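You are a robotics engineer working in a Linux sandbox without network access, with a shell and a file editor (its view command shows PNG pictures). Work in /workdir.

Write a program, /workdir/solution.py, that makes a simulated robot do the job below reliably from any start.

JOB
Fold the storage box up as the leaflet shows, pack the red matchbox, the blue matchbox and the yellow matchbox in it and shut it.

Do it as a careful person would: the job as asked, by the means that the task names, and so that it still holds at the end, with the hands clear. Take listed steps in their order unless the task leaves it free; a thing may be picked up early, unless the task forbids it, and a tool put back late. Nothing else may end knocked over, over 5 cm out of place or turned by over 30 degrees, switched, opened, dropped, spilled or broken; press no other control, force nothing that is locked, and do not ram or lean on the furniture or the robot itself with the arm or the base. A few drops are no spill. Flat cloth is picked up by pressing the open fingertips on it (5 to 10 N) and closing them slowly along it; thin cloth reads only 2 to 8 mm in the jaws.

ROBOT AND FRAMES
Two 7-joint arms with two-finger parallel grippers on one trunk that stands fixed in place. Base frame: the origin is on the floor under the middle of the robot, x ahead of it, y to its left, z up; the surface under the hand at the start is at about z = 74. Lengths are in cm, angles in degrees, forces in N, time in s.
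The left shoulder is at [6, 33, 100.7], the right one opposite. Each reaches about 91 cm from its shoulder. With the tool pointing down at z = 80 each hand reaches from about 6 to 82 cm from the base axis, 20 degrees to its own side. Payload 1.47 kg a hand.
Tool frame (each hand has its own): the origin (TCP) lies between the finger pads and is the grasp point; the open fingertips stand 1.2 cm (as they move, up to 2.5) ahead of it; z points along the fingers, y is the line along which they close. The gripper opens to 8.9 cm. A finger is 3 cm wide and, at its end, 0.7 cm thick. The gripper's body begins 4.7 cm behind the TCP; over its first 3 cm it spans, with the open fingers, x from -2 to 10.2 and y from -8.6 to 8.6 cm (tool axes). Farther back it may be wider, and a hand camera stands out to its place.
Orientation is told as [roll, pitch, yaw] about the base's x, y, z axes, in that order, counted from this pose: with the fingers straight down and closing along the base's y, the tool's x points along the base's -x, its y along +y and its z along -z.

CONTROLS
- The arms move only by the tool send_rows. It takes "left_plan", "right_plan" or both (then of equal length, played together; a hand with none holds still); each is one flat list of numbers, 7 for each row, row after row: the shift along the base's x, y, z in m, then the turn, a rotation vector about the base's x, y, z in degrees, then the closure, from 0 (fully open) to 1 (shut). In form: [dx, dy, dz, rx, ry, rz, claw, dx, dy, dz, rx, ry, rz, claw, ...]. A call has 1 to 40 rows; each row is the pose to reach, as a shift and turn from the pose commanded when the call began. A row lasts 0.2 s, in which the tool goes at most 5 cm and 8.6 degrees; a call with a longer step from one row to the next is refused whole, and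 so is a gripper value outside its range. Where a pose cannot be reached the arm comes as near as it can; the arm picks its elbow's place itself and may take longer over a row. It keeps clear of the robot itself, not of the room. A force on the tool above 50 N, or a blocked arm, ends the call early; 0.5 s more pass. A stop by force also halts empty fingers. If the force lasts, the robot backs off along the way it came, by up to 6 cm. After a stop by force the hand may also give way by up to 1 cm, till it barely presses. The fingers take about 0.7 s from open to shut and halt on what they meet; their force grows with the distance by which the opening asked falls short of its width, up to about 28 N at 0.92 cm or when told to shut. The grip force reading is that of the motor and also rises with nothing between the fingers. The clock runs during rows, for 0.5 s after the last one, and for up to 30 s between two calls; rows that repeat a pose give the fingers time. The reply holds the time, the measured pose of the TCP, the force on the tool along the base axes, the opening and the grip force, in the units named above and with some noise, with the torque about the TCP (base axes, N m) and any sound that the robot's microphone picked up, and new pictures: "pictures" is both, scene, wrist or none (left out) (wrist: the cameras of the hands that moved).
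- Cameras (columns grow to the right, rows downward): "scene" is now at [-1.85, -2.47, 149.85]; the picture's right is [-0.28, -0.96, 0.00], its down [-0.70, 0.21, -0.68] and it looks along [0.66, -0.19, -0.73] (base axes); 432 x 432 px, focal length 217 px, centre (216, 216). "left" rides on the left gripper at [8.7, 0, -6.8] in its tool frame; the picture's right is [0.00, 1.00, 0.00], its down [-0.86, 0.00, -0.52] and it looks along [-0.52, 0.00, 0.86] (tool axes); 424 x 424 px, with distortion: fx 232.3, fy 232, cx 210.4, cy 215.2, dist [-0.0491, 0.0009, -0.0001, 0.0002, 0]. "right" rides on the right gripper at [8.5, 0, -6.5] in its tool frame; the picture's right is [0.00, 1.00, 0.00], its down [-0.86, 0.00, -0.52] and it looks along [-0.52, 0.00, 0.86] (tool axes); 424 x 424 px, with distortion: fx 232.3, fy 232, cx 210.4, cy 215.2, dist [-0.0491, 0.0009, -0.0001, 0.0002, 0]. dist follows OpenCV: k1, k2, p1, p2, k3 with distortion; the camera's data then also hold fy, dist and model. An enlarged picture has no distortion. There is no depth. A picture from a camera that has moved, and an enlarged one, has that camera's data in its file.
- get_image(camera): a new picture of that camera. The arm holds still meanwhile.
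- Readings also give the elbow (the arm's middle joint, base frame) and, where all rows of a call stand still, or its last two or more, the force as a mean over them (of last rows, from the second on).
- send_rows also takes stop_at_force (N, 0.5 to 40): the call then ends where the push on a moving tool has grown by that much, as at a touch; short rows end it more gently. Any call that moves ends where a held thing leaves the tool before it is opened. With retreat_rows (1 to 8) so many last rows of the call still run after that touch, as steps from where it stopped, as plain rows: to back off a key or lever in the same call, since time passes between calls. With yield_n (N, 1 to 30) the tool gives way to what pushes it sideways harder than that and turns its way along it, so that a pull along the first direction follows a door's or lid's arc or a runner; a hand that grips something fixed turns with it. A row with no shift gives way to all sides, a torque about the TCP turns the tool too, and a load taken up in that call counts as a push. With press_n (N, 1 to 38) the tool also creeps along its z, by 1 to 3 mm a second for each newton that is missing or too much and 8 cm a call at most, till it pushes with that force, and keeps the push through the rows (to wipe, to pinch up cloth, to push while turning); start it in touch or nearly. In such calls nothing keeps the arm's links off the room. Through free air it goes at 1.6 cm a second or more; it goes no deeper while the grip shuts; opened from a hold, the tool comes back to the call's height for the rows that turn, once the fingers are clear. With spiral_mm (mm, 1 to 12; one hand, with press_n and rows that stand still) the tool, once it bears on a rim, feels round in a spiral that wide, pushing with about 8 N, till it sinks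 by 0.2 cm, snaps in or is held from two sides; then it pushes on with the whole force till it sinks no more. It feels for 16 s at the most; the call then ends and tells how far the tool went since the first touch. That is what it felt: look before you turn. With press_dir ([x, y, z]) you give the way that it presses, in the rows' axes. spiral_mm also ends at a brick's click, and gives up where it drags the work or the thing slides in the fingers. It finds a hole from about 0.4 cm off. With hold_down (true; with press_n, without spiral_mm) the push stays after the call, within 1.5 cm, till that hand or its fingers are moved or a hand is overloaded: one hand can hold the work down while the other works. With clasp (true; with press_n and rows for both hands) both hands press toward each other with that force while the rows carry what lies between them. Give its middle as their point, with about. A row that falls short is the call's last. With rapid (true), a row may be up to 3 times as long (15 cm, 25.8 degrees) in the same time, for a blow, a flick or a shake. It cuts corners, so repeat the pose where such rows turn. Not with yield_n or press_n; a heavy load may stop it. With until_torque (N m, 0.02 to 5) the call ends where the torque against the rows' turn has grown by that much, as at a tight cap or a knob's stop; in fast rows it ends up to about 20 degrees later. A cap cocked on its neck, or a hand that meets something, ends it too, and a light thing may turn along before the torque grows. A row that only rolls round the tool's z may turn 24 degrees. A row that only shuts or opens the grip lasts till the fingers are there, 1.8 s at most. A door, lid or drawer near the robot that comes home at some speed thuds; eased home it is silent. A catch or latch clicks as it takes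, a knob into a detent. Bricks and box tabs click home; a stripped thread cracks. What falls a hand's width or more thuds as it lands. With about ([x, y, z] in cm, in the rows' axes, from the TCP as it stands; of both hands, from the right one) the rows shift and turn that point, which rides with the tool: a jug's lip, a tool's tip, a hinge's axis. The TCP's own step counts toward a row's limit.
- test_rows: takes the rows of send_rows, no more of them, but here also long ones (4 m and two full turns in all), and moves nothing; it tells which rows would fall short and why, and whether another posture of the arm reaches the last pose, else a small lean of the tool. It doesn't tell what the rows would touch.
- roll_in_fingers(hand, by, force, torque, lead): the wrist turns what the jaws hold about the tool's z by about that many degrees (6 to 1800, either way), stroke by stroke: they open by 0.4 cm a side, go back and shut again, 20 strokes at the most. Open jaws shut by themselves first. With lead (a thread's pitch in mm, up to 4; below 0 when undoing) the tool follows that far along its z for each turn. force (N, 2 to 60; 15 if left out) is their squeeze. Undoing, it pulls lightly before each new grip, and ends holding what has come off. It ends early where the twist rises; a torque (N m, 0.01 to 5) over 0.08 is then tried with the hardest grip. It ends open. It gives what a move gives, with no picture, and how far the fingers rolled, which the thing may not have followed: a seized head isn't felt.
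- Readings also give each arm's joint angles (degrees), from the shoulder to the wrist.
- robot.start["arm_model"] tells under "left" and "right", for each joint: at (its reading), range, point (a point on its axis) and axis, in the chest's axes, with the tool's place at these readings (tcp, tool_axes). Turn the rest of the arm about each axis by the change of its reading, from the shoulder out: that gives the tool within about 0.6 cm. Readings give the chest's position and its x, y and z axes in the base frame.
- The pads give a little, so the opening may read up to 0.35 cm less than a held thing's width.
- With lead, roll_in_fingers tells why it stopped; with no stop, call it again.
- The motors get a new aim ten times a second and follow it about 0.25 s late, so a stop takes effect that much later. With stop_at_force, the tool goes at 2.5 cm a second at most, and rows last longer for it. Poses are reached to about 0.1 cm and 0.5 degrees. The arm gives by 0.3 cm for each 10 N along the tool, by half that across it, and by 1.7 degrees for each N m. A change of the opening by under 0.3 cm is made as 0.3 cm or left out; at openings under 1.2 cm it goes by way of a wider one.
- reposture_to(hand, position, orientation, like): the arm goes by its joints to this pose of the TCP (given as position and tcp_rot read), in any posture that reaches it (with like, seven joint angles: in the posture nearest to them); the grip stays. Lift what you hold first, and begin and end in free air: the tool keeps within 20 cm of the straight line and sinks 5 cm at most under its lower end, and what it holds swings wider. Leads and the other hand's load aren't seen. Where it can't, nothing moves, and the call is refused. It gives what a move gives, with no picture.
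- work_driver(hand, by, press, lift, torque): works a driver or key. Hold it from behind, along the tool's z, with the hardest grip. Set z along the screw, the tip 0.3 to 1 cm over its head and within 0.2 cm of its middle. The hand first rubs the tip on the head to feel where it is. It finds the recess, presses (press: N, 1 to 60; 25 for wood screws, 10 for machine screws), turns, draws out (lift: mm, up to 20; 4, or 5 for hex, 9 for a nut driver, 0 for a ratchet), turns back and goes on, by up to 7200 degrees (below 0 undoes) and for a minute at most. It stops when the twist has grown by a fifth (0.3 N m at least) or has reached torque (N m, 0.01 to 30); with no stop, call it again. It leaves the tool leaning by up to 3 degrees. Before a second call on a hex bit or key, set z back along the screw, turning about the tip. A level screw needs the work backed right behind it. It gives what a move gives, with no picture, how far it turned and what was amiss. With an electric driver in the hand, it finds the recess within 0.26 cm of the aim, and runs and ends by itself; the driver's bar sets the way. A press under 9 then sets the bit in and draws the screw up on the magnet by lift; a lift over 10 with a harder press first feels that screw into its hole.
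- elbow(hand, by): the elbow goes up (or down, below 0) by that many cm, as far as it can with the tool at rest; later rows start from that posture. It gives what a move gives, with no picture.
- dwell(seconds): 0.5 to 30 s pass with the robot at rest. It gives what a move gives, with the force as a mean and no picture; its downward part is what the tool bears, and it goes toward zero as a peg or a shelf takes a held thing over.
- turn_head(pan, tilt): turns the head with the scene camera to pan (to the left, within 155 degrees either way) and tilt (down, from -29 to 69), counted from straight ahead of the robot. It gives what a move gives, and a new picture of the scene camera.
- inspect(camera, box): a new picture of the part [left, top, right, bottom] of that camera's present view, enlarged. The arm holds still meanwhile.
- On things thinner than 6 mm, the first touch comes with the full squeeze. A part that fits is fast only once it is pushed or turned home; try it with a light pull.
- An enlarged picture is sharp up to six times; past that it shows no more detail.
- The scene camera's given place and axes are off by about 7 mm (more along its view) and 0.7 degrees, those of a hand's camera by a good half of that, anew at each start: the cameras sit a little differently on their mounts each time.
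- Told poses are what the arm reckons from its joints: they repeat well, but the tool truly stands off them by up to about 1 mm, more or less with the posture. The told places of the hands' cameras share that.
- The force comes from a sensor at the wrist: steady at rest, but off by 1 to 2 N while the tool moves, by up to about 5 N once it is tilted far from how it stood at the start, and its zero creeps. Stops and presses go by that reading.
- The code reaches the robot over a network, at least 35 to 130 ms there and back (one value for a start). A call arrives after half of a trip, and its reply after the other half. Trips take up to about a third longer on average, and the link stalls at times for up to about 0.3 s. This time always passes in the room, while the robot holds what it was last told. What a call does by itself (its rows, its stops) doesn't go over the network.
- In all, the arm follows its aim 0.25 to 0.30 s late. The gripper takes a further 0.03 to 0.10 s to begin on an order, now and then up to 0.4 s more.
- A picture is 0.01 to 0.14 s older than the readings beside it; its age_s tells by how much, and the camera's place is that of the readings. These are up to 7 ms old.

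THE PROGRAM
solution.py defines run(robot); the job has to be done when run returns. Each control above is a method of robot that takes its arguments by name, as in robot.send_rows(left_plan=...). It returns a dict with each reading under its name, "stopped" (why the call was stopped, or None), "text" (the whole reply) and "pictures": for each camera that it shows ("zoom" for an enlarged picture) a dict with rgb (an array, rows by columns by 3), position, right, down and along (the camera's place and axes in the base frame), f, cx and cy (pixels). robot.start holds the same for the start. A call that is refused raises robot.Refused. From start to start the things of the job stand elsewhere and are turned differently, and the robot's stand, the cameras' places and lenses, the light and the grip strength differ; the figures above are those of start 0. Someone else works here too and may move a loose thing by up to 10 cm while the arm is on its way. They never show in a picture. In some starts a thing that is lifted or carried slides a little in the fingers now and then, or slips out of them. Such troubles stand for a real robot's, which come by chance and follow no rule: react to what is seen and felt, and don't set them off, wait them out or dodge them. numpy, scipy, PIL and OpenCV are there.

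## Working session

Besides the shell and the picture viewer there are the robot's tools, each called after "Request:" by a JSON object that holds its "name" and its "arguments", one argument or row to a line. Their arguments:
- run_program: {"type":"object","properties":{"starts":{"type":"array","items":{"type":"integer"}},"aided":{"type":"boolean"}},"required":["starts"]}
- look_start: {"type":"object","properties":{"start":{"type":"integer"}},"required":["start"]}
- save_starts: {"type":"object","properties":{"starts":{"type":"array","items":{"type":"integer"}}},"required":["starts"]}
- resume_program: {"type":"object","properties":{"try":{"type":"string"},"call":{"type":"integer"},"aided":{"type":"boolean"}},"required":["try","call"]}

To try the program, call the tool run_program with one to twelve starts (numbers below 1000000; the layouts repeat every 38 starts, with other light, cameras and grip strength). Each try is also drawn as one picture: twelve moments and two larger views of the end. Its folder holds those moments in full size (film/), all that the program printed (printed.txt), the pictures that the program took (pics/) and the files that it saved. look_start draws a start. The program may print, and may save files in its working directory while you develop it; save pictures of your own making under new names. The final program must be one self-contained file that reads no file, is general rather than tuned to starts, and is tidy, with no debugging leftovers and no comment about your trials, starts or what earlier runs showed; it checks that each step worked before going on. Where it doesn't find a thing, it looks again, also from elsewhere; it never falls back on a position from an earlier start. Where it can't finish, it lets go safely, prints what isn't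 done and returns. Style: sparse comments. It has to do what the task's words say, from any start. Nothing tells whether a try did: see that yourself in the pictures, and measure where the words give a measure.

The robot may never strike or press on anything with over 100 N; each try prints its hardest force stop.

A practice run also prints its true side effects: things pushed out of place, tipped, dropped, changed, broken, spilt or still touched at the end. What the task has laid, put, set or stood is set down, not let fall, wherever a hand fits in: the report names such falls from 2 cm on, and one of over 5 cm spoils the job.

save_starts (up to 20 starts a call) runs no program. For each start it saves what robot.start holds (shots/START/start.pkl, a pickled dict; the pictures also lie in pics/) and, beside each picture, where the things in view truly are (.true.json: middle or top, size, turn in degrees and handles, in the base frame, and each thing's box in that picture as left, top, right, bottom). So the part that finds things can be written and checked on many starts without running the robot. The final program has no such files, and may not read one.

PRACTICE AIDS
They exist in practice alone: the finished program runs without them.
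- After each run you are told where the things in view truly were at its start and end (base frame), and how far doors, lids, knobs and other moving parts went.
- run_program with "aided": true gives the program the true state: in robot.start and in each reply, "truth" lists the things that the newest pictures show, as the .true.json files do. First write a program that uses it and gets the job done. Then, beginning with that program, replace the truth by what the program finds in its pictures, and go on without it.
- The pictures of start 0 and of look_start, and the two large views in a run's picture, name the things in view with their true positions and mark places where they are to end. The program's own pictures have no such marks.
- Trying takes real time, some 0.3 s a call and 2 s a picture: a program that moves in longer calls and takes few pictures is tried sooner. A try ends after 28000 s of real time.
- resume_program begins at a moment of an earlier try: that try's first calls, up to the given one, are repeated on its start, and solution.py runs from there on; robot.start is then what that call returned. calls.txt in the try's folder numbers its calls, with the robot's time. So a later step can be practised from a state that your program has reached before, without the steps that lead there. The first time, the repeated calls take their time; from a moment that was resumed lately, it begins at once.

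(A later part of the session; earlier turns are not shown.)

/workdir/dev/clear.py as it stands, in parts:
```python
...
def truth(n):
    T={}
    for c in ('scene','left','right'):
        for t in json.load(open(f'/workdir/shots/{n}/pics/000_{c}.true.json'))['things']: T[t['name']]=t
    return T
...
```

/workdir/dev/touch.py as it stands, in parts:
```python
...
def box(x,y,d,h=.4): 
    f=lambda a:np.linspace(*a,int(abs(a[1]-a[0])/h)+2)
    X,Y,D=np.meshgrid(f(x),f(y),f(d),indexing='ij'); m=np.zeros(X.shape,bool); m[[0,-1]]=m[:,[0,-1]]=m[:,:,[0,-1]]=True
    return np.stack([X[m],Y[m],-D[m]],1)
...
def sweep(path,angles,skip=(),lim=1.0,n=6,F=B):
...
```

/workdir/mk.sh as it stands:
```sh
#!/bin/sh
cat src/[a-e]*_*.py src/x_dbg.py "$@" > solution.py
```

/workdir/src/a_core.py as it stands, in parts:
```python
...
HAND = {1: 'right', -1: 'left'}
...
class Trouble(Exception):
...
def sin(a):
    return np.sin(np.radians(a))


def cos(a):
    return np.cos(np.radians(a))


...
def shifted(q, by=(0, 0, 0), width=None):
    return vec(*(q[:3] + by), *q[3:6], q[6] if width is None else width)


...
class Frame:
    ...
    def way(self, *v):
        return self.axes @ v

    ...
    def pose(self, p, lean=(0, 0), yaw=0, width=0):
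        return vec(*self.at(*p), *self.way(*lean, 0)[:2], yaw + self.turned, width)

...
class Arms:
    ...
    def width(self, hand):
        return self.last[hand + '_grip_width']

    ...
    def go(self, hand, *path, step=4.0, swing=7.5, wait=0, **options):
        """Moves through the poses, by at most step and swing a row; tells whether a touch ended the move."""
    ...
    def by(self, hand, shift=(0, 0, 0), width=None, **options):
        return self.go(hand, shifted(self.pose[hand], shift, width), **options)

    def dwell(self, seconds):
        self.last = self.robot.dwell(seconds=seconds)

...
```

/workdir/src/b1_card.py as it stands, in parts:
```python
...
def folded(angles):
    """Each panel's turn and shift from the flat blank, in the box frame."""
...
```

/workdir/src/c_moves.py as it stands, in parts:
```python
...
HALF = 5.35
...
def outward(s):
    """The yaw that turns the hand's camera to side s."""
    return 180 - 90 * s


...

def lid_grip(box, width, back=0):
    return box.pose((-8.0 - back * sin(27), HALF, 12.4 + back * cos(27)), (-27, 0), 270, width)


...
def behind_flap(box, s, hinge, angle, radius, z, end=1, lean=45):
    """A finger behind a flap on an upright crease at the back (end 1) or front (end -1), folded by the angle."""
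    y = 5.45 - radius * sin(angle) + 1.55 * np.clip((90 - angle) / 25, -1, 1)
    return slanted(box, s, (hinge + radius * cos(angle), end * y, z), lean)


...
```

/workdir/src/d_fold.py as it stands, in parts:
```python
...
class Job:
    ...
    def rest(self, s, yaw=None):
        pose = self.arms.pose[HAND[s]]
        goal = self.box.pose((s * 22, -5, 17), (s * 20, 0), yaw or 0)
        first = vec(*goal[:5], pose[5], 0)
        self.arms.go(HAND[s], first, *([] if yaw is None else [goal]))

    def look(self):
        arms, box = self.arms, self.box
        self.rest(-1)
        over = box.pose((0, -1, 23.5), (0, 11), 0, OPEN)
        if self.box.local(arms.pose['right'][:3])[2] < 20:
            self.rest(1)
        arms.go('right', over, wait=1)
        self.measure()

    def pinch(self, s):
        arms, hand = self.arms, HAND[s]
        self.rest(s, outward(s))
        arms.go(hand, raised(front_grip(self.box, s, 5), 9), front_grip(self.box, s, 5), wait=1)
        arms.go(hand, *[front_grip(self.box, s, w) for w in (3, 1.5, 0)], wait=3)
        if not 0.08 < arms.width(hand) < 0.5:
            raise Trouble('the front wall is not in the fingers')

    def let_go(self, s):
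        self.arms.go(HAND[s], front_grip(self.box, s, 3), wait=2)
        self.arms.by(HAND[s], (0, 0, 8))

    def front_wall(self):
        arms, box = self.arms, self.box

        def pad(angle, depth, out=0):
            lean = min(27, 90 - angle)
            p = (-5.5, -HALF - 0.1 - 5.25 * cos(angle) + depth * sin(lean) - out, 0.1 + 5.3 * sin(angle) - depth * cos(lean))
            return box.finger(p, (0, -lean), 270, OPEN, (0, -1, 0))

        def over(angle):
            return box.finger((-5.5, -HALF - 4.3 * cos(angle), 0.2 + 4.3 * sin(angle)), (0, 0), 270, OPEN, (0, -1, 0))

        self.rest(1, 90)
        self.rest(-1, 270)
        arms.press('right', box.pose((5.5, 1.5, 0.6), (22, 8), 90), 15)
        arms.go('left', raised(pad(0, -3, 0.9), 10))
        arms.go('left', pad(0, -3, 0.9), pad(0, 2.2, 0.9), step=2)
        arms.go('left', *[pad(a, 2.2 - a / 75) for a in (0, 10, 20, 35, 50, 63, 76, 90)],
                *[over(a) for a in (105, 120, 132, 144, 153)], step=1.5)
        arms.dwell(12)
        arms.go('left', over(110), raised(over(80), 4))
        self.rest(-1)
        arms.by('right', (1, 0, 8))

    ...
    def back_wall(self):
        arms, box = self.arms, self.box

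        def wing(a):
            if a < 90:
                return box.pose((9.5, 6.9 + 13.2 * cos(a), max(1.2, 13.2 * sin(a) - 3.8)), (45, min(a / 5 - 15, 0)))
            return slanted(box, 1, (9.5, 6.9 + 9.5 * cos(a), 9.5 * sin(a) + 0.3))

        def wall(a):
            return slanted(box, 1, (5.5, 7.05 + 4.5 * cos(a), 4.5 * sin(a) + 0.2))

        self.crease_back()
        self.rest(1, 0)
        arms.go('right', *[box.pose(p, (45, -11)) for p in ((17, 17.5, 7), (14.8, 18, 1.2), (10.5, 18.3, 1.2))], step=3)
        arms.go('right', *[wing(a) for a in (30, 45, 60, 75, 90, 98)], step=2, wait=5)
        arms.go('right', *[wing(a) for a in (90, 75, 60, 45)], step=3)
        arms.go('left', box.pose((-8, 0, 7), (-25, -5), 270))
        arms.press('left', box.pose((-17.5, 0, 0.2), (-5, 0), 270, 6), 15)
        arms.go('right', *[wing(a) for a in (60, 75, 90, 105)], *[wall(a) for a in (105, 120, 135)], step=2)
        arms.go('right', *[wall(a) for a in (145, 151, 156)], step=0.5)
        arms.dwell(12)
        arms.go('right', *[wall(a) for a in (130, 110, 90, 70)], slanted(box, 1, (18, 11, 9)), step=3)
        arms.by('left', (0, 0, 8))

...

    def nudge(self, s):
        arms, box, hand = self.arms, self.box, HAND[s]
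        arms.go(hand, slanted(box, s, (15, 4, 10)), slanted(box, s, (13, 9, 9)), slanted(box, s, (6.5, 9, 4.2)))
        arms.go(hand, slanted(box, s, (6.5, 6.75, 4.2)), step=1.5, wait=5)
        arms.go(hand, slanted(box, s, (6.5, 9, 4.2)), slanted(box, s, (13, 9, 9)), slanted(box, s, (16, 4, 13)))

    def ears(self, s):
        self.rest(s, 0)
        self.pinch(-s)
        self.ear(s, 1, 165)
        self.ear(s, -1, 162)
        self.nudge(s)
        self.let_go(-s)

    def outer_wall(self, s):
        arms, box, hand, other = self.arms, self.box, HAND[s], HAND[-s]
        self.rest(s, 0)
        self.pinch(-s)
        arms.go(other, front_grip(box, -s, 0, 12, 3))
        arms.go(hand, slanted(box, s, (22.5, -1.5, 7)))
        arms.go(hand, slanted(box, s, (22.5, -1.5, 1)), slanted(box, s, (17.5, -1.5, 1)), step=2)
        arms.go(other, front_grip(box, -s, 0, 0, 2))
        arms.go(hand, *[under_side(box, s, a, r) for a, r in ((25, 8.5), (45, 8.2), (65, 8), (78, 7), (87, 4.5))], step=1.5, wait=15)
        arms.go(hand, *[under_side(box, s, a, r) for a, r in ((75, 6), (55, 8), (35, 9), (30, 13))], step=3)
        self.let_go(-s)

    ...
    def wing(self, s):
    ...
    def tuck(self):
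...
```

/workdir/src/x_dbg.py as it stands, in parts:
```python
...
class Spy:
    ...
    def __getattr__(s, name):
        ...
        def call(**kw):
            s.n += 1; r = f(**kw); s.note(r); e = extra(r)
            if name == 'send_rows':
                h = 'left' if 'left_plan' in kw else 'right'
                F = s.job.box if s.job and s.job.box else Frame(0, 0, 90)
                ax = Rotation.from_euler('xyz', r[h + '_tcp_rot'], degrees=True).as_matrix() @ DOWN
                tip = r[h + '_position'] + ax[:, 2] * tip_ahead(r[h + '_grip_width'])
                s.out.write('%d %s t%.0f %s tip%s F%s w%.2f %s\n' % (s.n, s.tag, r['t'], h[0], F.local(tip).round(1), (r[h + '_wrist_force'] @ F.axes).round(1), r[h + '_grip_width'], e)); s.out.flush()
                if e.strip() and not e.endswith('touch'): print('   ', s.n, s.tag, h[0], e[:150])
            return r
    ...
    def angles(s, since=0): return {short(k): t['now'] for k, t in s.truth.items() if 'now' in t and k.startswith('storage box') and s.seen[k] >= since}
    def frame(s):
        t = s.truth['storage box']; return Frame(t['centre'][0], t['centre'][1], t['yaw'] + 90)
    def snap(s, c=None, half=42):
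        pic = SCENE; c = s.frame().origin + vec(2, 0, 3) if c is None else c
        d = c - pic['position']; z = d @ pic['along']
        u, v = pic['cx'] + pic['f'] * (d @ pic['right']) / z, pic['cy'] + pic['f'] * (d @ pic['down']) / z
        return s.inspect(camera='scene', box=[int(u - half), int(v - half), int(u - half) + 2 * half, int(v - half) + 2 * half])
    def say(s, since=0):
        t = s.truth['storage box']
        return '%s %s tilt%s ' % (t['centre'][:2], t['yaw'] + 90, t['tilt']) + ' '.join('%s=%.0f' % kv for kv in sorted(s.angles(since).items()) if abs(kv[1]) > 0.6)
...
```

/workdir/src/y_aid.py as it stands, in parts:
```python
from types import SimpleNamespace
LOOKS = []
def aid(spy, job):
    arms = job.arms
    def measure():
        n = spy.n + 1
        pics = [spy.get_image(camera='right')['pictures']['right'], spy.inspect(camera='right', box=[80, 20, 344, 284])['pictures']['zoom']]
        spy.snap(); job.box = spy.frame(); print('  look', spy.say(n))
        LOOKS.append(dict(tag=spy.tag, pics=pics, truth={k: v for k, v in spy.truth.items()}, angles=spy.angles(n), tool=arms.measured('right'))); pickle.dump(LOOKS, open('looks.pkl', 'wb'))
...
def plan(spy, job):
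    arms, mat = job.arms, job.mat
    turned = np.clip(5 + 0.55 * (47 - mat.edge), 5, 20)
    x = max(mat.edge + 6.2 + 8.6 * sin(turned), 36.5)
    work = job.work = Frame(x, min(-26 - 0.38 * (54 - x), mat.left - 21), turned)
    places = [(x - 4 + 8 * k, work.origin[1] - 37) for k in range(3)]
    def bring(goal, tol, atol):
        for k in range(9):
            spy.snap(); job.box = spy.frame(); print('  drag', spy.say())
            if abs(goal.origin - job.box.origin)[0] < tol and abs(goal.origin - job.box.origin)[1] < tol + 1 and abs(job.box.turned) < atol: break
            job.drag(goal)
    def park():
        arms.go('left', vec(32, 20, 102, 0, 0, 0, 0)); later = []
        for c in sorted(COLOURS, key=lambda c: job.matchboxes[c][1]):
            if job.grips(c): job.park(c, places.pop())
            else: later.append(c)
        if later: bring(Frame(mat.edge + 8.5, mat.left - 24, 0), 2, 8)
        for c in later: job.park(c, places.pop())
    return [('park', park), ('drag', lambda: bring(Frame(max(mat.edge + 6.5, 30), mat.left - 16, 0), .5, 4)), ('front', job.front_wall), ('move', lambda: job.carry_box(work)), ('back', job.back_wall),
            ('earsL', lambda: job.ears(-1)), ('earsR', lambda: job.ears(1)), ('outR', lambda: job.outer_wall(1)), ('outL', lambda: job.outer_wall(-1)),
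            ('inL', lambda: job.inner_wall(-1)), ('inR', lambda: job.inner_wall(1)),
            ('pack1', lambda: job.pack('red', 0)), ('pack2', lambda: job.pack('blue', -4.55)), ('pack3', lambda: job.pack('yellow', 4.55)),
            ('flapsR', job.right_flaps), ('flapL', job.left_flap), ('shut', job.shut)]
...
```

```bash
cd /workdir && cat > tmp/t1.py <<'EOF'
import sys; sys.path.insert(0,'dev')
from touch import *
s=1
def ear_path(box,s,end,most):
    def at(angle, radius=3.1):
        q = behind_flap(box, s, 8.8, angle, radius, 2.6 if end > 0 else 1.6, end)
        if end > 0:
            late = np.clip((angle - 90) / 60, 0, 1)
            q[3:5] = box.way(s * (45 - 23 * late), -18 - 9 * late, 0)[:2]
            q[2] += 0.6 * late
        return q
    start = shifted(at(0, 3.8), box.way(0, end * 1.7, 0))
    return [(shifted(start,box.way(s*4,-3,13)),0),(shifted(start,box.way(s*3,0,7)),0),(shifted(start,box.way(s*2,0,0)),0),(start,0),(at(0,3.8),0),(at(25,3.7),25),(at(50,3.4),50)]+[(at(a),a) for a in (70,90,115,140,most,140,110)]+[(at(80),85),(shifted(at(80),box.way(s*7,0,6)),85)]
for bw in (92,86,76):
  for end in (1,-1):
    ear='right '+('back' if end>0 else 'front')+' ear'
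    A={'front':85,'back':bw}
    if end<0: A['right back ear']=85
    P=ear_path(B,s,end,165)
    print(bw,end,sweep([p for p,a in P],[{**A,ear:a} for p,a in P],skip=[('plate',ear),('rib',ear)],lim=1.2))
EOF
time python3 tmp/t1.py
```

```text
92 1 link/right wing 0.5@4.8 | plate/back 0.6@11.0 | cam/right front ear 0.7@11.0 | body/right wing 0.9@5.6 | cam/front 1.1@11.0 | small/right wing 1.1@11.0
92 -1 plate/right back ear -0.2@9.0 | rib/right back ear 0.5@9.0 | plate/front 0.7@11.0 | small/right wing 0.8@9.2 | plate/right outer 1.0@4.2 | plate/floor 1.0@8.6 | link/right front ear 1.0@11.0 | link/front 1.1@11.0 | rib/right outer 1.2@4.6 | rib/floor 1.2@9.6 | plate/table 1.2@2.0
86 1 link/right wing 0.7@3.0 | cam/right front ear 0.7@11.0 | plate/back 1.0@11.0 | cam/front 1.1@11.0
86 -1 plate/right back ear 0.0@9.0 | rib/right back ear 0.7@9.0 | plate/front 0.7@11.0 | plate/right outer 1.0@4.2 | plate/floor 1.0@8.6 | link/right front ear 1.0@11.0 | link/front 1.1@11.0 | rib/right outer 1.2@4.6 | rib/floor 1.2@9.6 | plate/table 1.2@2.0
76 1 cam/right front ear 0.7@11.0 | link/right wing 0.9@3.0 | cam/front 1.1@11.0
76 -1 plate/right back ear 0.2@9.0 | plate/front 0.7@11.0 | rib/right back ear 0.9@9.0 | plate/right outer 1.0@4.2 | plate/floor 1.0@8.6 | link/right front ear 1.0@11.0 | link/front 1.1@11.0 | rib/right outer 1.2@4.6 | rib/floor 1.2@9.6 | plate/table 1.2@2.0
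real	0m5.336s
user	0m5.499s
sys	0m0.032s
```

```bash
cd /workdir && python3 - <<'EOF'
p='src/d_fold.py'; s=open(p).read()
a=s.index("        def at(angle, radius=3.1):"); b=s.index("    def nudge(")
s=s[:a]+'''        def at(angle, radius=3.1):
            q = behind_flap(box, s, 8.8, angle, radius, 1.6, end)
            if end > 0:  # lean away from the lid's wing
                late = np.clip((angle - 90) / 60, 0, 1)
                q[2:5] = q[2] + 1 + 0.6 * late, *box.way(s * (45 - 23 * late), -18 - 9 * late, 0)[:2]
            return q

        start = shifted(at(0, 3.8), box.way(0, end * 1.7, 0))
        arms.go(hand, *[shifted(start, box.way(s * x, y, z)) for x, y, z in ((4, -3, 13), (3, 0, 7), (2, 0, 0))], start)
        arms.go(hand, at(0, 3.8), at(25, 3.7), at(50, 3.4), *[at(a) for a in (70, 90, 115, 140, most)], step=1.5, wait=4)
        arms.go(hand, at(140), at(110), at(80), shifted(at(80), box.way(s * 7, 0, 6)))

'''+s[b:]
s=s.replace("        self.nudge(s)\n","")
s=s.replace("for a in (145, 151, 156)], step=0.5)","for a in (145, 151, 156)], step=0.5, stop_at_force=5)")
open(p,'w').write(s)
p='src/x_dbg.py'; s=open(p).read()
s=s.replace("r[h + '_grip_width'], e)); s.out.flush()","r[h + '_grip_width'], s.news() + e[-60:])); s.out.flush()")
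s=s.replace("    def frame(s):","""    def news(s):
        a = s.angles(); t = s.truth.get('storage box'); old = s.__dict__.setdefault('old', {})
        if t: a.update(x=t['centre'][0] * 5, y=t['centre'][1] * 5, yaw=t['yaw'] + 90, tilt=t['tilt'])
        d = {k: v for k, v in a.items() if abs(v - old.get(k, 0)) > .9}; old.update(d)
        return ' '.join('%s=%.1f' % (k, v / 5) if k in 'xy' else '%s=%.0f' % (k, v) for k, v in d.items()) + ' '
    def frame(s):""")
open(p,'w').write(s)
EOF
cat > src/t.py <<'EOF'
STATE, FROM, TO = [('045_start4',148)], 'back', 'inR'
EOF
./mk.sh src/y_aid.py src/t.py
```

```text
(no output)
```

Request:
{"name": "resume_program", "arguments": {
  "try": "045_start4",
  "call": 148,
  "aided": true
}}

```text
start 4: the program ran to its end; ended at 682 s after 205 calls; force stops 0; side effects: none; picture: runs/048_start4/film.png
truly, at the start (base frame, cm): storage box middle [63.0, -24.2, 74.1], turned -58.0 degrees; red matchbox middle [78.1, -0.3, 74.8], turned 7.0 degrees; storage box inside top [63.3, -24.0, 74.2], turned -58.0 degrees; blue matchbox middle [66.3, -48.7, 74.8], turned 126.0 degrees; yellow matchbox middle [83.6, -7.4, 75.0], turned -58.0 degrees; storage box right front ear middle [61.9, -37.4, 74.1], turned to -0.0 degrees (shut 90.0, open 0.0); storage box front wall middle [56.2, -28.5, 74.1], turned to 0.0 degrees (shut 90.0, open 0.0); short paste brush middle [69.4, 1.5, 83.6], turned -90.0 degrees; yellow little drawer middle [61.0, 10.5, 79.2], turned 0.0 degrees; storage box right outer wall middle [68.9, -33.8, 74.1], turned to -0.0 degrees (shut 90.0, open 0.0); storage box left front ear middle [50.6, -19.3, 74.1], turned to -0.0 degrees (shut 90.0, open 0.0); storage box right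 wall top middle [70.5, -36.3, 74.1], turned to -0.0 degrees (shut 90.0, open 0.0); storage box left inner wall middle [53.9, -9.7, 74.1], turned to 0.0 degrees (shut 90.0, open 0.0); storage box right inner wall middle [72.0, -38.7, 74.1], turned to 0.0 degrees (shut 90.0, open 0.0); storage box left wall top middle [55.4, -12.1, 74.1], turned to 0.0 degrees (shut 90.0, open 0.0); glue pot middle [68.5, 1.5, 77.3], turned -90.0 degrees
truly, at the end (base frame, cm): storage box middle [52.8, -26.7, 74.1], turned -85.0 degrees; storage box inside top [53.2, -26.7, 74.2], turned -85.0 degrees; blue matchbox middle [66.0, -63.0, 74.8], turned 180.0 degrees; yellow matchbox middle [58.0, -62.9, 74.8], turned 0.0 degrees; storage box tuck flap middle [64.9, -25.7, 91.1], turned to 0.1 degrees (shut 90.0, open 0.0); storage box lid middle [62.0, -25.9, 84.0], turned to -0.6 degrees (shut 90.0, open 0.0); storage box left inner wall middle [51.8, -15.2, 80.3], turned to 61.0 degrees (shut 90.0, open 0.0); storage box left lid wing middle [61.3, -16.2, 84.1], turned to -1.0 degrees (shut 90.0, open 0.0); storage box left wall top middle [51.6, -14.0, 77.8], turned to 20.0 degrees (shut 90.0, open 0.0); storage box right lid wing middle [62.5, -35.6, 84.3], turned to 13.5 degrees (shut 90.0, open 0.0); storage box front wall middle [47.3, -27.2, 76.8], turned to 86.1 degrees (shut 90.0, open 0.0); storage box right inner wall middle [53.9, -38.6, 80.4], turned to 55.6 degrees (shut 90.0, open 0.0); storage box left outer wall middle [51.8, -16.1, 75.9], turned to 40.3 degrees (shut 90.0, open 0.0); storage box left back ear middle [56.2, -17.4, 77.3], turned to 73.3 degrees (shut 90.0, open 0.0); storage box back wall middle [59.1, -26.2, 76.6], turned to 68.6 degrees (shut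 90.0, open 0.0); storage box left front ear middle [48.8, -18.6, 76.8], turned to 87.3 degrees (shut 90.0, open 0.0)
truly, parts that move: storage box right front ear turns from 90 (shut) to 0 (open) degrees: -0 at the start, -0 to 162.5 on the way, 83.7 at the end; storage box front wall turns from 90 (shut) to 0 (open) degrees: 0 at the start, 0 to 90.2 on the way, 86.1 at the end; storage box right outer wall turns from 90 (shut) to 0 (open) degrees: -0 at the start, -0 to 90.6 on the way, 40.5 at the end; storage box left front ear turns from 90 (shut) to 0 (open) degrees: -0 at the start, -0 to 165.1 on the way, 87.3 at the end; storage box right wall top turns from 90 (shut) to 0 (open) degrees: -0 at the start, -0 to 36.4 on the way, 17.6 at the end; storage box left inner wall turns from 90 (shut) to 0 (open) degrees: 0 at the start, 0 to 119.6 on the way, 61 at the end; storage box right inner wall turns from 90 (shut) to 0 (open) degrees: 0 at the start, 0 to 116.6 on the way, 55.6 at the end; storage box left wall top turns from 90 (shut) to 0 (open) degrees: 0 at the start, -0.2 to 35.1 on the way, 20 at the end
# 148 back t259
    179 back l stopped in row 2 (left hand): the held thing left the tool; the commanded pose is now the measured one
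  look [54.0, -26.1] 5.0 tilt0 BW=82 FW=86 L=1 LBE=-1 LLW=-1 RLW=14
# 186 earsL t348
  look [54.0, -26.0] 5.0 tilt0 BW=66 FW=86 L=1 LBE=74 LFE=88 LLW=-1 RLW=14
# 204 earsR t394
  look [54.0, -26.0] 5.0 tilt0 BW=69 FW=86 LBE=74 LFE=88 LLW=-1 RFE=86 RLW=14
# 222 outR t435
  look [54.0, -26.1] 5.0 tilt0 BW=69 FW=86 LBE=73 LFE=87 LLW=-1 LOW=1 RIW=1 RLW=14
# 240 outL t467
  look [54.0, -26.1] 5.0 tilt0 BW=69 FW=86 LBE=74 LFE=88 LIW=1 LLW=-1 LOW=47 LWT=1 RIW=1 RLW=14
# 258 inL t508
    274 inL l stopped in row 2 (left hand): the held thing left the tool; the commanded pose is now the measured one
    281 inL l stopped in row 1 (left hand): the held thing left the tool; the commanded pose is now the measured one
    283 inL l stopped in row 2 (left hand): the held thing left the tool; the commanded pose is now the measured one
    290 inL l stopped in row 4 (left hand): the held thing left the tool; the commanded pose is now the measured one
    292 inL l stopped in row 2 (left hand): the held thing left the tool; the commanded pose is now the measured one
    298 inL l stopped in row 1 (left hand): the held thing left the tool; the commanded pose is now the measured one
  look [53.3, -24.9] 6.0 tilt0 BW=67 FW=86 L=-1 LBE=74 LFE=87 LIW=61 LLW=-1 LOW=40 LWT=20 RBE=74 RIW=1 RLW=14
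# 307 inR t592
    323 inR r stopped in row 2 (right hand): the held thing left the tool; the commanded pose is now the measured one
    331 inR r stopped in row 2 (right hand): the held thing left the tool; the commanded pose is now the measured one
    339 inR r stopped in row 2 (right hand): the held thing left the tool; the commanded pose is now the measured one
  look [52.8, -26.7] 5.0 tilt0 BW=69 FW=86 LBE=73 LFE=87 LIW=61 LLW=-1 LOW=40 LWT=20 RBE=74 RIW=56 RLW=14
# 353 end t682
```

```bash
cd /workdir && awk '$1>=166 && $1<=215' runs/048_start4/trace.txt | cut -c1-170
```

```text
166 back t302 r tip[22.  -4.9 17. ] F[ 0.   0.3 -0.1] w0.00  
167 back t306 r tip[10.7 18.4  1.2] F[3.2 1.7 0. ] w0.00 x=54.2 yaw=5 
168 back t309 r tip[9.4 5.6 9.7] F[2.1 2.2 0.4] w0.00 BW=94 RLW=28 L=5 LLW=-3 
169 back t312 r tip[ 9.3 16.2  5.5] F[ 0.5  0.5 -0.3] w0.00 BW=47 RLW=14 L=1 LLW=-1 
170 back t313 l tip[-8.1 -0.1  5.7] F[ 0.4  0.4 -0.4] w0.00 BW=46 y=-26.1 
171 back t314 l tip[-17.4   0.    3.2] F[0.2 0.4 0.3] w5.97  
172 back t316 l tip[-17.4  -0.    1. ] F[-0.1  0.1  0.1] w5.97  
173 back t318 l tip[-17.4   0.    0.3] F[-0.  -0.2  0.6] w5.97 LOW=0 stopped in row 5 (left hand): touch
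174 back t319 l tip[-17.4   0.1   0.3] F[-4.1 -3.3 14.6] w6.15  
175 back t322 r tip[5.5 3.9 3.4] F[-0.2  1.7  0.3] w0.00 BW=137 RBE=-0 
176 back t324 r tip[5.5 3.6 3.1] F[-0.2  2.5  1.5] w0.00 BW=142 LBE=-4 RBE=-4 x=54.0 stopped in row 4 (right hand): touch
178 back t339 r tip[18.  10.9  9. ] F[-0.2  0.6  0.2] w0.00 BW=82 LBE=-1 RBE=-1 
179 back t340 l tip[-17.5  -0.1   7.2] F[ 0.1  0.3 -0.5] w5.97  ng left the tool; the commanded pose is now the measured one
180 back t341 l tip[-17.4   0.1   8.2] F[ 0.1  0.4 -0.3] w5.97  
181 back t342 l tip[-22.   -5.   16.9] F[0.4 0.2 0.2] w0.00  
182 back t345 r tip[22. -5. 17.] F[ 0.2  0.5 -0.1] w0.00  
183 back t348 r tip[ 0.  -1.1 23.5] F[-0.2  0.2  0. ] w8.84  
187 earsL t356 l tip[-22.  -5.  17.] F[ 0.4  0.3 -0.2] w0.00  
188 earsL t361 r tip[22.  -5.2 17. ] F[0.1 0.3 0. ] w0.00  
189 earsL t363 r tip[ 3.8 -5.8  2. ] F[-0.1  0.1 -0.1] w4.96  
190 earsL t365 r tip[ 3.7 -5.3  2. ] F[0.  0.1 0. ] w0.20 FW=90 BW=80 
191 earsL t368 l tip[-12.6   8.7   2.6] F[ 0.5  0.1 -0.6] w0.00  
192 earsL t372 l tip[-5.8  3.1  3.2] F[ 0.1 -0.3 -0.4] w0.00 BW=66 LBE=140 
193 earsL t375 l tip[-16.4   3.    8.6] F[ 0.5  0.3 -0.8] w0.00 LBE=74 
194 earsL t377 l tip[-12.6  -8.7   1.6] F[0.4 0.3 0.1] w0.00  
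195 earsL t381 l tip[-5.9 -3.   1.6] F[0.6 0.7 0. ] w0.00 LFE=165 
196 earsL t383 l tip[-16.4  -3.    7.6] F[ 0.5  0.2 -0.4] w0.00 LFE=88 
197 earsL t385 r tip[ 3.8 -5.6  2. ] F[0.2 0.2 0.1] w2.99 FW=86 
198 earsL t387 r tip[ 3.7 -5.5 10. ] F[-0.2  0.1 -0.2] w2.99  
199 earsL t388 l tip[-22.1  -5.   17. ] F[ 0.4  0.6 -0.4] w0.00  
200 earsL t390 r tip[21.9 -4.9 17. ] F[0.2 0.1 0.1] w0.00  
201 earsL t394 r tip[-0.1 -0.9 23.5] F[-0.2  0.  -0.1] w8.87  
205 earsR t396 r tip[22.1 -5.  17. ] F[ 0.1 -0.   0.3] w0.00  
206 earsR t404 l tip[-22.  -5.  17.] F[ 0.2  0.2 -0.2] w0.00  
207 earsR t407 l tip[-3.8 -5.8  2. ] F[ 0.3  0.2 -0.5] w5.03  
208 earsR t408 l tip[-3.8 -5.3  2. ] F[ 0.1  0.3 -0.3] w0.20 FW=90 
209 earsR t411 r tip[12.7  8.6  2.5] F[0.4 0.1 0. ] w0.00 BW=67 RBE=3 
210 earsR t415 r tip[5.7 3.1 3.3] F[0.2 0.2 0.4] w0.00 BW=69 RBE=142 
211 earsR t418 r tip[16.3  3.   8.7] F[0.1 0.4 0.1] w0.00 RBE=74 
212 earsR t420 r tip[12.6 -8.6  1.7] F[0.5 0.3 0.1] w0.00  
213 earsR t424 r tip[ 5.7 -2.8  1.7] F[0.2 0.9 0.2] w0.00 RFE=162 
214 earsR t426 r tip[16.4 -3.1  7.6] F[ 0.2  0.2 -0.2] w0.00 RFE=86 
215 earsR t428 l tip[-3.8 -5.6  2. ] F[-0.1  0.1 -0.2] w2.99 FW=86 
```

```bash
cd /workdir && python3 - <<'EOF'
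p='src/c_moves.py'; s=open(p).read()
s=s.replace('''def lid_grip(box, width, back=0):
    return box.pose((-8.0 - back * sin(27), HALF, 12.4 + back * cos(27)), (-27, 0), 270, width)
''','''def lid_grip(box, s, width=0, back=0, y=HALF):
    return box.pose((s * (8.0 + back * sin(27)), y, 12.4 + back * cos(27)), (s * 27, 0), outward(s), width)
''')
open(p,'w').write(s)
p='src/d_fold.py'; s=open(p).read()
a=s.index("    def nudge("); b=s.index("    def outer_wall(")
s=s[:a]+'''    def back_ear(self, s):
        self.pinch(s)
        self.hold_lid(-s)
        self.let_go(s)
        self.rest(s, 0)
        self.ear(s, 1, 165)
        self.free_lid(-s)

    def front_ear(self, s):
        self.rest(s, 0)
        self.pinch(-s)
        self.ear(s, -1, 162)
        self.let_go(-s)

    def straighten(self):
        self.pinch(1)
        self.hold_lid(-1)
        self.arms.dwell(3)
        self.free_lid(-1)
        self.let_go(1)

'''+s[b:]
s=s.replace('''    def front_wall(self):''','''    def hold_lid(self, s):
        arms, box, hand = self.arms, self.box, HAND[s]
        axes, shift = folded(self.angles)['lid']
        y = (axes @ (0, 17.7, 0) + shift)[1] - 0.4
        self.rest(s, outward(s))
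        arms.go(hand, lid_grip(box, s, 6, 9, y), lid_grip(box, s, 6, 0, y), wait=1)
        arms.go(hand, lid_grip(box, s, 3, 0, (y + HALF) / 2), lid_grip(box, s, 1.3, 0, HALF), lid_grip(box, s), step=1, wait=3)
        if not 0.08 < arms.width(hand) < 0.7:
            raise Trouble('the lid is not in the fingers')

    def free_lid(self, s):
        self.arms.by(HAND[s], width=5, wait=2)
        self.arms.go(HAND[s], lid_grip(self.box, s, 5, 9))

    def front_wall(self):''')
s=s.replace('''        arms, box = self.arms, self.box
        self.rest(1, 0)
        self.rest(-1, 270)
        arms.go('left', lid_grip(box, 4, 9), lid_grip(box, 4), wait=1)
        arms.by('left', width=0, wait=4)
        self.wing(1)
        self.tuck()
        arms.by('left', width=4, wait=2)
        arms.go('left', lid_grip(box, 4, 9))
''','''        self.rest(1, 0)
        self.hold_lid(-1)
        self.wing(1)
        self.tuck()
        self.free_lid(-1)
''')
s=s.replace("step=0.5, stop_at_force=5)","step=0.5, stop_at_force=9)")
open(p,'w').write(s)
p='src/y_aid.py'; s=open(p).read()
s=s.replace("('earsL', lambda: job.ears(-1)), ('earsR', lambda: job.ears(1)),","('beL', lambda: job.back_ear(-1)), ('beR', lambda: job.back_ear(1)), ('feL', lambda: job.front_ear(-1)), ('feR', lambda: job.front_ear(1)),")
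s=s.replace("spy.snap(); job.box = spy.frame(); print('  look', spy.say(n))","spy.snap(); job.box = spy.frame(); job.angles = {NAMES[k]: v for k, v in spy.angles().items()}; print('  look', spy.say(n))")
s=s.replace("LOOKS = []","LOOKS = []\nNAMES = dict(FW='front', BW='back', L='lid', TF='tuck', **{h[0].upper() + k: h + ' ' + v for h in ('left', 'right') for k, v in dict(FE='front ear', BE='back ear', OW='outer', WT='top', IW='inner', LW='wing').items()})")
open(p,'w').write(s)
p='src/x_dbg.py'; s=open(p).read()
s=s.replace("not e.endswith('touch'):","not e.endswith('touch') and 'left the tool' not in e:")
open(p,'w').write(s)
EOF
./mk.sh src/y_aid.py src/t.py
```

```text
(no output)
```

Request:
{"name": "resume_program", "arguments": {
  "try": "045_start4",
  "call": 148,
  "aided": true
}}

```text
start 4: the program crashed; ended at 349 s after 41 calls; force stops 0; side effects: none; picture: runs/049_start4/film.png
truly, at the start (base frame, cm): storage box middle [63.0, -24.2, 74.1], turned -58.0 degrees; red matchbox middle [78.1, -0.3, 74.8], turned 7.0 degrees; storage box inside top [63.3, -24.0, 74.2], turned -58.0 degrees; blue matchbox middle [66.3, -48.7, 74.8], turned 126.0 degrees; yellow matchbox middle [83.6, -7.4, 75.0], turned -58.0 degrees; storage box right front ear middle [61.9, -37.4, 74.1], turned to -0.0 degrees (shut 90.0, open 0.0); storage box front wall middle [56.2, -28.5, 74.1], turned to 0.0 degrees (shut 90.0, open 0.0); short paste brush middle [69.4, 1.5, 83.6], turned -90.0 degrees; yellow little drawer middle [61.0, 10.5, 79.2], turned 0.0 degrees; storage box right outer wall middle [68.9, -33.8, 74.1], turned to -0.0 degrees (shut 90.0, open 0.0); storage box left front ear middle [50.6, -19.3, 74.1], turned to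 -0.0 degrees (shut 90.0, open 0.0); storage box right wall top middle [70.5, -36.3, 74.1], turned to -0.0 degrees (shut 90.0, open 0.0); storage box left inner wall middle [53.9, -9.7, 74.1], turned to 0.0 degrees (shut 90.0, open 0.0); storage box right inner wall middle [72.0, -38.7, 74.1], turned to 0.0 degrees (shut 90.0, open 0.0); storage box left wall top middle [55.4, -12.1, 74.1], turned to 0.0 degrees (shut 90.0, open 0.0); glue pot middle [68.5, 1.5, 77.3], turned -90.0 degrees
truly, at the end (base frame, cm): storage box middle [53.8, -26.0, 74.1], turned -85.0 degrees; storage box inside top [54.2, -26.0, 74.2], turned -85.0 degrees; blue matchbox middle [66.0, -63.0, 74.8], turned 180.0 degrees; yellow matchbox middle [58.0, -62.9, 74.8], turned 0.0 degrees; storage box tuck flap middle [61.0, -25.5, 92.3], turned to 0.2 degrees (shut 90.0, open 0.0); storage box front wall middle [48.3, -26.5, 76.8], turned to 85.5 degrees (shut 90.0, open 0.0); storage box left front ear middle [47.4, -15.9, 76.6], turned to 0.3 degrees (shut 90.0, open 0.0); storage box lid middle [60.3, -25.5, 84.7], turned to 0.8 degrees (shut 90.0, open 0.0); storage box left lid wing middle [59.5, -15.8, 84.8], turned to -1.2 degrees (shut 90.0, open 0.0); storage box left outer wall middle [52.9, -14.8, 74.1], turned to 0.0 degrees (shut 90.0, open 0.0); storage box back wall middle [59.5, -25.6, 76.8], turned to 83.5 degrees (shut 90.0, open 0.0); storage box left back ear middle [58.6, -15.0, 76.6], turned to -0.8 degrees (shut 90.0, open 0.0); storage box left wall top middle [52.6, -11.9, 74.1], turned to -0.2 degrees (shut 90.0, open 0.0); storage box right lid wing middle [60.8, -35.2, 84.9], turned to 8.3 degrees (shut 90.0, open 0.0); storage box right front ear middle [49.2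, -37.1, 76.6], turned to 0.1 degrees (shut 90.0, open 0.0); storage box left inner wall middle [52.4, -9.0, 74.1], turned to 0.2 degrees (shut 90.0, open 0.0)
truly, parts that move: storage box right front ear turns from 90 (shut) to 0 (open) degrees: -0 at the start, -0 to 0.1 on the way, 0.1 at the end; storage box front wall turns from 90 (shut) to 0 (open) degrees: 0 at the start, 0 to 90.5 on the way, 85.5 at the end; storage box right outer wall turns from 90 (shut) to 0 (open) degrees: -0 at the start, -0 to 0.3 on the way, 0 at the end; storage box left front ear turns from 90 (shut) to 0 (open) degrees: -0 at the start, -0 to 0.3 on the way, 0.3 at the end; storage box right wall top turns from 90 (shut) to 0 (open) degrees: -0 at the start, -0 to -0 on the way, 0 at the end; storage box left inner wall turns from 90 (shut) to 0 (open) degrees: 0 at the start, 0 to 0.2 on the way, 0.2 at the end; storage box right inner wall turns from 90 (shut) to 0 (open) degrees: 0 at the start, 0 to 0 on the way, -0 at the end; storage box left wall top turns from 90 (shut) to 0 (open) degrees: 0 at the start, -0.2 to 0 on the way, -0.2 at the end
# 148 back t259
  look [53.8, -26.0] 5.0 tilt0 BW=84 FW=86 L=1 LBE=-1 LLW=-1 RLW=8
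# 186 beL t345
    188 beL l left hand out of reach, approached as far as the arm can: row 6 (row 6: the arm would meet the other arm; short by 1.1 cm and 1.0 degrees)
    189 beL l left hand out of reach, approached as far as the arm can: row 1 (row 1: the arm would meet the other arm; short by 2.9 cm and 1.0 degrees)
Traceback (most recent call last):
  File "solution.py", line 825, in run
    mark(spy, name); step()
                     ~~~~^^
  File "solution.py", line 816, in <lambda>
    ('beL', lambda: job.back_ear(-1)), ('beR', lambda: job.back_ear(1)), ('feL', lambda: job.front_ear(-1)), ('feR', lambda: job.front_ear(1)), ('outR', lambda: job.outer_wall(1)), ('outL', lambda: job.outer_wall(-1)),
                    ~~~~~~~~~~~~^^^^
  File "solution.py", line 435, in back_ear
    self.pinch(s)
    ~~~~~~~~~~^^^
  File "solution.py", line 337, in pinch
    raise Trouble('the front wall is not in the fingers')
<run_path>.Trouble: the front wall is not in the fingers
```

```bash
cd /workdir && python3 - <<'EOF'
p='src/d_fold.py'; s=open(p).read()
s=s.replace('''        self.measure()

''','''        self.measure()
        self.rest(1)

''',1)
open(p,'w').write(s)
EOF
./mk.sh src/y_aid.py src/t.py
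```

```text
(no output)
```

Request:
{"name": "resume_program", "arguments": {
  "try": "045_start4",
  "call": 148,
  "aided": true
}}

```text
start 4: the program ran to its end; ended at 745 s after 242 calls; force stops 0; side effects: none; picture: runs/050_start4/film.png
truly, at the start (base frame, cm): storage box middle [63.0, -24.2, 74.1], turned -58.0 degrees; red matchbox middle [78.1, -0.3, 74.8], turned 7.0 degrees; storage box inside top [63.3, -24.0, 74.2], turned -58.0 degrees; blue matchbox middle [66.3, -48.7, 74.8], turned 126.0 degrees; yellow matchbox middle [83.6, -7.4, 75.0], turned -58.0 degrees; storage box right front ear middle [61.9, -37.4, 74.1], turned to -0.0 degrees (shut 90.0, open 0.0); storage box front wall middle [56.2, -28.5, 74.1], turned to 0.0 degrees (shut 90.0, open 0.0); short paste brush middle [69.4, 1.5, 83.6], turned -90.0 degrees; yellow little drawer middle [61.0, 10.5, 79.2], turned 0.0 degrees; storage box right outer wall middle [68.9, -33.8, 74.1], turned to -0.0 degrees (shut 90.0, open 0.0); storage box left front ear middle [50.6, -19.3, 74.1], turned to -0.0 degrees (shut 90.0, open 0.0); storage box right wall top middle [70.5, -36.3, 74.1], turned to -0.0 degrees (shut 90.0, open 0.0); storage box left inner wall middle [53.9, -9.7, 74.1], turned to 0.0 degrees (shut 90.0, open 0.0); storage box right inner wall middle [72.0, -38.7, 74.1], turned to 0.0 degrees (shut 90.0, open 0.0); storage box left wall top middle [55.4, -12.1, 74.1], turned to 0.0 degrees (shut 90.0, open 0.0); glue pot middle [68.5, 1.5, 77.3], turned -90.0 degrees
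truly, at the end (base frame, cm): storage box middle [54.4, -25.1, 74.1], turned -83.0 degrees; red matchbox middle [49.8, -63.1, 74.8], turned 0.0 degrees; storage box inside top [54.8, -25.0, 74.2], turned -83.0 degrees; blue matchbox middle [66.0, -63.0, 74.8], turned 180.0 degrees; yellow matchbox middle [58.0, -62.9, 74.8], turned 0.0 degrees; storage box left inner wall middle [53.1, -14.3, 79.9], turned to 61.3 degrees (shut 90.0, open 0.0); storage box left wall top middle [52.9, -12.5, 77.9], turned to 34.0 degrees (shut 90.0, open 0.0); storage box right inner wall middle [56.0, -37.5, 78.1], turned to 58.6 degrees (shut 90.0, open 0.0); storage box left lid wing middle [60.3, -14.5, 84.8], turned to -0.2 degrees (shut 90.0, open 0.0); storage box right lid wing middle [62.6, -33.9, 84.8], turned to 5.2 degrees (shut 90.0, open 0.0); storage box right wall top middle [56.2, -38.9, 75.7], turned to 50.7 degrees (shut 90.0, open 0.0); storage box left outer wall middle [53.1, -14.6, 75.9], turned to 41.1 degrees (shut 90.0, open 0.0); storage box left front ear middle [50.2, -17.1, 76.8], turned to 85.9 degrees (shut 90.0, open 0.0); storage box right front ear middle [52.3, -33.9, 76.8], turned to 85.6 degrees (shut 90.0, open 0.0); storage box right outer wall middle [55.8, -36.2, 74.8], turned to 14.4 degrees (shut 90.0, open 0.0); storage box left back ear middle [56.8, -16.2, 77.0], turned to 84.8 degrees (shut 90.0, open 0.0)
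truly, parts that move: storage box right front ear turns from 90 (shut) to 0 (open) degrees: -0 at the start, -0 to 162.1 on the way, 85.6 at the end; storage box front wall turns from 90 (shut) to 0 (open) degrees: 0 at the start, 0 to 90.3 on the way, 86.2 at the end; storage box right outer wall turns from 90 (shut) to 0 (open) degrees: -0 at the start, -0 to 90.4 on the way, 14.4 at the end; storage box left front ear turns from 90 (shut) to 0 (open) degrees: -0 at the start, -0 to 162.1 on the way, 85.9 at the end; storage box right wall top turns from 90 (shut) to 0 (open) degrees: -0 at the start, -0 to 87.5 on the way, 50.7 at the end; storage box left inner wall turns from 90 (shut) to 0 (open) degrees: 0 at the start, 0 to 121.1 on the way, 61.3 at the end; storage box right inner wall turns from 90 (shut) to 0 (open) degrees: 0 at the start, 0 to 106.3 on the way, 58.6 at the end; storage box left wall top turns from 90 (shut) to 0 (open) degrees: 0 at the start, -0.2 to 76.1 on the way, 34 at the end
# 148 back t259
  look [55.2, -25.7] 8.0 tilt0 BW=84 FW=85 L=1 LBE=-1 LLW=-1 RLW=8
# 187 beL t348
  look [55.0, -25.7] 8.0 tilt0 BW=84 FW=86 L=1 LBE=85 LLW=-1 RLW=5
# 208 beR t395
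  look [54.9, -25.7] 8.0 tilt0 BW=84 FW=86 L=1 LBE=85 RBE=86 RLW=5
# 229 feL t444
  look [54.9, -25.7] 8.0 tilt0 BW=83 FW=86 L=1 LBE=85 LFE=86 RBE=86 RLW=5
# 245 feR t482
  look [54.9, -25.7] 8.0 tilt0 BW=81 FW=86 L=1 LBE=85 LFE=86 RBE=86 RFE=86 RLW=5
# 261 outR t514
  look [54.9, -25.8] 8.0 tilt0 BW=79 FW=86 L=1 LBE=85 LFE=86 LOW=1 LWT=1 RFE=86 RIW=1 RLW=5
# 280 outL t546
  look [54.8, -25.8] 8.0 tilt0 BW=78 FW=86 LBE=85 LFE=86 LIW=1 LOW=47 LWT=1 RBE=86 RIW=1 RLW=5
# 299 inL t589
  look [54.4, -25.2] 7.0 tilt0 BW=82 FW=86 LBE=85 LFE=86 LIW=61 LOW=41 LWT=34 RFE=86 RIW=1 RLW=5
# 346 inR t668
  look [54.4, -25.1] 7.0 tilt0 BW=80 FW=86 LBE=85 LFE=86 LIW=61 LOW=41 LWT=34 RBE=86 RFE=86 RLW=5
# 390 end t744
```

```bash
cd /workdir && awk '$1>=175 && $1<=180 || $1>=259 && $1<=322' runs/050_start4/trace.txt | cut -c1-170 | grep -v "22.*17\. *\] F.*w0.00  $"
```

```text
175 back t321 r tip[5.4 3.8 3.4] F[1.1 2.6 1.7] w0.00 BW=131 RLW=3 L=-4 x=53.5 yaw=4 
176 back t323 r tip[5.4 3.3 2.8] F[0.3 1.8 3.3] w0.00 BW=143 LBE=-6 RBE=-6 RLW=6 L=0 stopped in row 4 (right hand): touch
178 back t338 r tip[18.1 10.9  8.9] F[ 0.1  0.3 -0.1] w0.00 BW=84 LBE=-1 RBE=-1 RLW=8 x=55.3 yaw=8 
179 back t339 l tip[-17.5  -0.1   7. ] F[-0.1  0.5 -0.3] w5.97 L=1 y=-25.7 ng left the tool; the commanded pose is now the measured one
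180 back t340 l tip[-17.5   0.2   8.2] F[ 0.   0.4 -0.3] w5.97  
264 outR t519 l tip[-3.8 -5.8  1.9] F[ 0.3  0.6 -0.2] w4.96  
265 outR t521 l tip[-3.9 -5.4  2. ] F[0.6 0.1 0.5] w0.20 FW=90 
266 outR t522 l tip[-4.3 -5.5  3. ] F[ 0.6  0.3 -0.1] w0.20 FW=87 LOW=11 BW=80 tilt=12 
267 outR t524 r tip[22.5 -1.5  7. ] F[ 0.2  0.2 -0.4] w0.00  
268 outR t526 r tip[17.6 -1.5  1. ] F[ 0.4  0.4 -0.3] w0.00  
269 outR t527 l tip[-3.8 -5.4  2. ] F[-0.3  0.1  0.8] w0.20 FW=88 LOW=1 ROW=14 RWT=8 RIW=8 tilt=0 
270 outR t534 r tip[ 9.2 -0.4  4.5] F[ 1.2 -0.1 -0.1] w0.00 RFE=90 ROW=90 RBE=90 RWT=1 RIW=1 
271 outR t536 r tip[20.2 -0.4  6.5] F[ 0.3  0.3 -0.3] w0.00 RFE=86 ROW=48 RBE=86 
272 outR t537 l tip[-3.8 -5.6  2. ] F[-0.   0.4  0. ] w2.99 FW=86 
273 outR t538 l tip[-3.8 -5.6 10. ] F[0.2 0.6 0.2] w2.99  
276 outR t544 r tip[-0.  -1.  23.5] F[0.  0.  0.1] w8.87  
282 outL t558 r tip[22.  -5.  16.9] F[ 0.3 -0.  -0.1] w0.00  
283 outL t560 r tip[ 3.8 -5.8  2. ] F[-0.1  0.   0. ] w4.96  
284 outL t562 r tip[ 3.8 -5.3  2. ] F[ 0.1  0.2 -0.3] w0.20 FW=90 RFE=87 BW=78 
285 outL t563 r tip[ 4.3 -5.4  3. ] F[-0.   0.6 -1. ] w0.20 FW=87 RFE=85 y=-25.9 tilt=12 
286 outL t565 l tip[-22.5  -1.5   7. ] F[ 0.4  0.1 -0.2] w0.00  
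287 outL t567 l tip[-17.6  -1.4   1. ] F[0.3 0.1 0. ] w0.00  
288 outL t568 r tip[ 3.8 -5.4  2. ] F[0.5 0.2 1. ] w0.20 LIW=7 LWT=8 FW=88 LOW=14 tilt=0 
289 outL t575 l tip[-9.2 -0.4  4.5] F[-0.2  0.  -0.5] w0.00 LIW=1 LFE=89 LWT=1 LOW=89 LBE=89 
290 outL t577 l tip[-20.2  -0.4   6.5] F[ 0.6  0.1 -0.5] w0.00 LFE=86 LOW=47 
291 outL t579 r tip[ 3.8 -5.6  2. ] F[-0.2  0.  -0.4] w2.99 FW=86 LBE=85 
292 outL t580 r tip[ 3.8 -5.6 10. ] F[-0.3  0.  -0.5] w2.99  
293 outL t581 l tip[-22.   -5.1  17.1] F[0.6 0.2 0. ] w0.00  
295 outL t587 r tip[-0.  -1.  23.4] F[-0.2  0.  -0.5] w8.84  
299 outL t589 r tip[21.9 -5.  17. ] F[-0.2  0.1  0.2] w0.00  
300 inL t590 l tip[-22.   -5.   17.1] F[ 0.1 -0.1  0.2] w0.00  
301 inL t594 r tip[21.9 -5.  17. ] F[ 0.   0.1 -0.3] w0.00  
302 inL t596 r tip[ 3.8 -5.8  2. ] F[-0.1  0.  -0.1] w5.03  
303 inL t598 r tip[ 3.8 -5.4  2. ] F[-0.1 -0.1 -0.4] w0.20 LFE=87 FW=90 RFE=87 BW=77 ROW=46 
304 inL t599 r tip[ 3.7 -5.4  2. ] F[ 0.   0.  -0.2] w0.20 FW=88 RFE=86 
305 inL t601 l tip[-17.2  -0.4   3.4] F[ 0.3  0.3 -0.3] w0.00 LFE=86 x=54.7 
306 inL t603 l tip[-12.1  -0.4   6.5] F[ 0.4 -0.2 -0.5] w4.20 LIW=2 LFE=88 LWT=3 LOW=78 LBE=86 
307 inL t606 l tip[-7.6 -0.4  4.4] F[ 0.3 -0.2  3.1] w2.96 LIW=46 LFE=90 LWT=62 LOW=90 LBE=97 
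308 inL t609 l tip[-6.8 -0.4  2.6] F[0.  0.3 1. ] w3.76 LIW=75 LWT=58 BW=78 LBE=94 
309 inL t610 l tip[-7.1 -0.4  2.1] F[-1.   0.7  2. ] w2.96 LIW=92 LWT=55 LBE=93 yaw=7 
310 inL t612 l tip[-7.6 -0.4  1.8] F[-1.2  0.1  0.5] w2.04 LIW=107 LWT=53 LOW=90 LBE=90 yaw=8 
311 inL t613 l tip[-8.  -0.4  1.9] F[-2.2  0.5  0. ] w1.16 LIW=118 LWT=54 BW=79 
312 inL t614 l tip[-8.2 -0.4  2.2] F[-2.2  0.5 -2.1] w0.80 LIW=120 LWT=57 tilt=1 
313 inL t616 l tip[-8.4 -0.4  2.1] F[-2.7  0.5 -2. ] w0.65 LWT=59 FW=89 BW=81 
314 inL t618 l tip[-8.2 -0.4  2.3] F[ 0.7 -0.2  0.1] w2.52 LIW=110 LWT=51 FW=88 tilt=0 
315 inL t619 l tip[-8.2 -0.4  7.8] F[ 0.1  0.3 -0.3] w2.52 LIW=69 LFE=86 LWT=33 LOW=52 LBE=85 
316 inL t620 l tip[-8.2 -0.4  7. ] F[0.  0.2 0.2] w0.00 LIW=70 
317 inL t623 l tip[-8.  -0.4  5.9] F[ 0.1 -0.2  2.1] w0.00 LIW=79 LWT=37 LOW=53 LBE=90 stopped in row 10 (left hand): touch
318 inL t625 l tip[-8.2 -0.4  8.8] F[0.3 0.4 0. ] w0.00 LIW=69 LWT=33 LOW=51 LBE=85 
319 inL t627 l tip[-7.6 -0.4  5.4] F[-6.  -6.8 38.6] w2.87 LIW=46 LFE=89 LWT=70 LOW=53 BW=82 LBE=105 yaw=7 
320 inL t629 l tip[-7.5 -0.4  5.5] F[-5.4 -7.3 39.4] w2.45 LIW=40 LFE=87 LWT=76 LOW=52 LBE=103 
321 inL t632 l tip[-7.7 -0.2  3.8] F[ 1.2  0.4 16.8] w2.99 LIW=81 LFE=108 LWT=39 LOW=50 BW=89 LBE=112 
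322 inL t634 l tip[-8.3 -0.4  7.7] F[-0.3  0.3 -0.4] w2.40 LIW=68 LFE=86 LOW=43 BW=84 LBE=85 yaw=8 ng left the tool; the commanded pose is now the measured one
```

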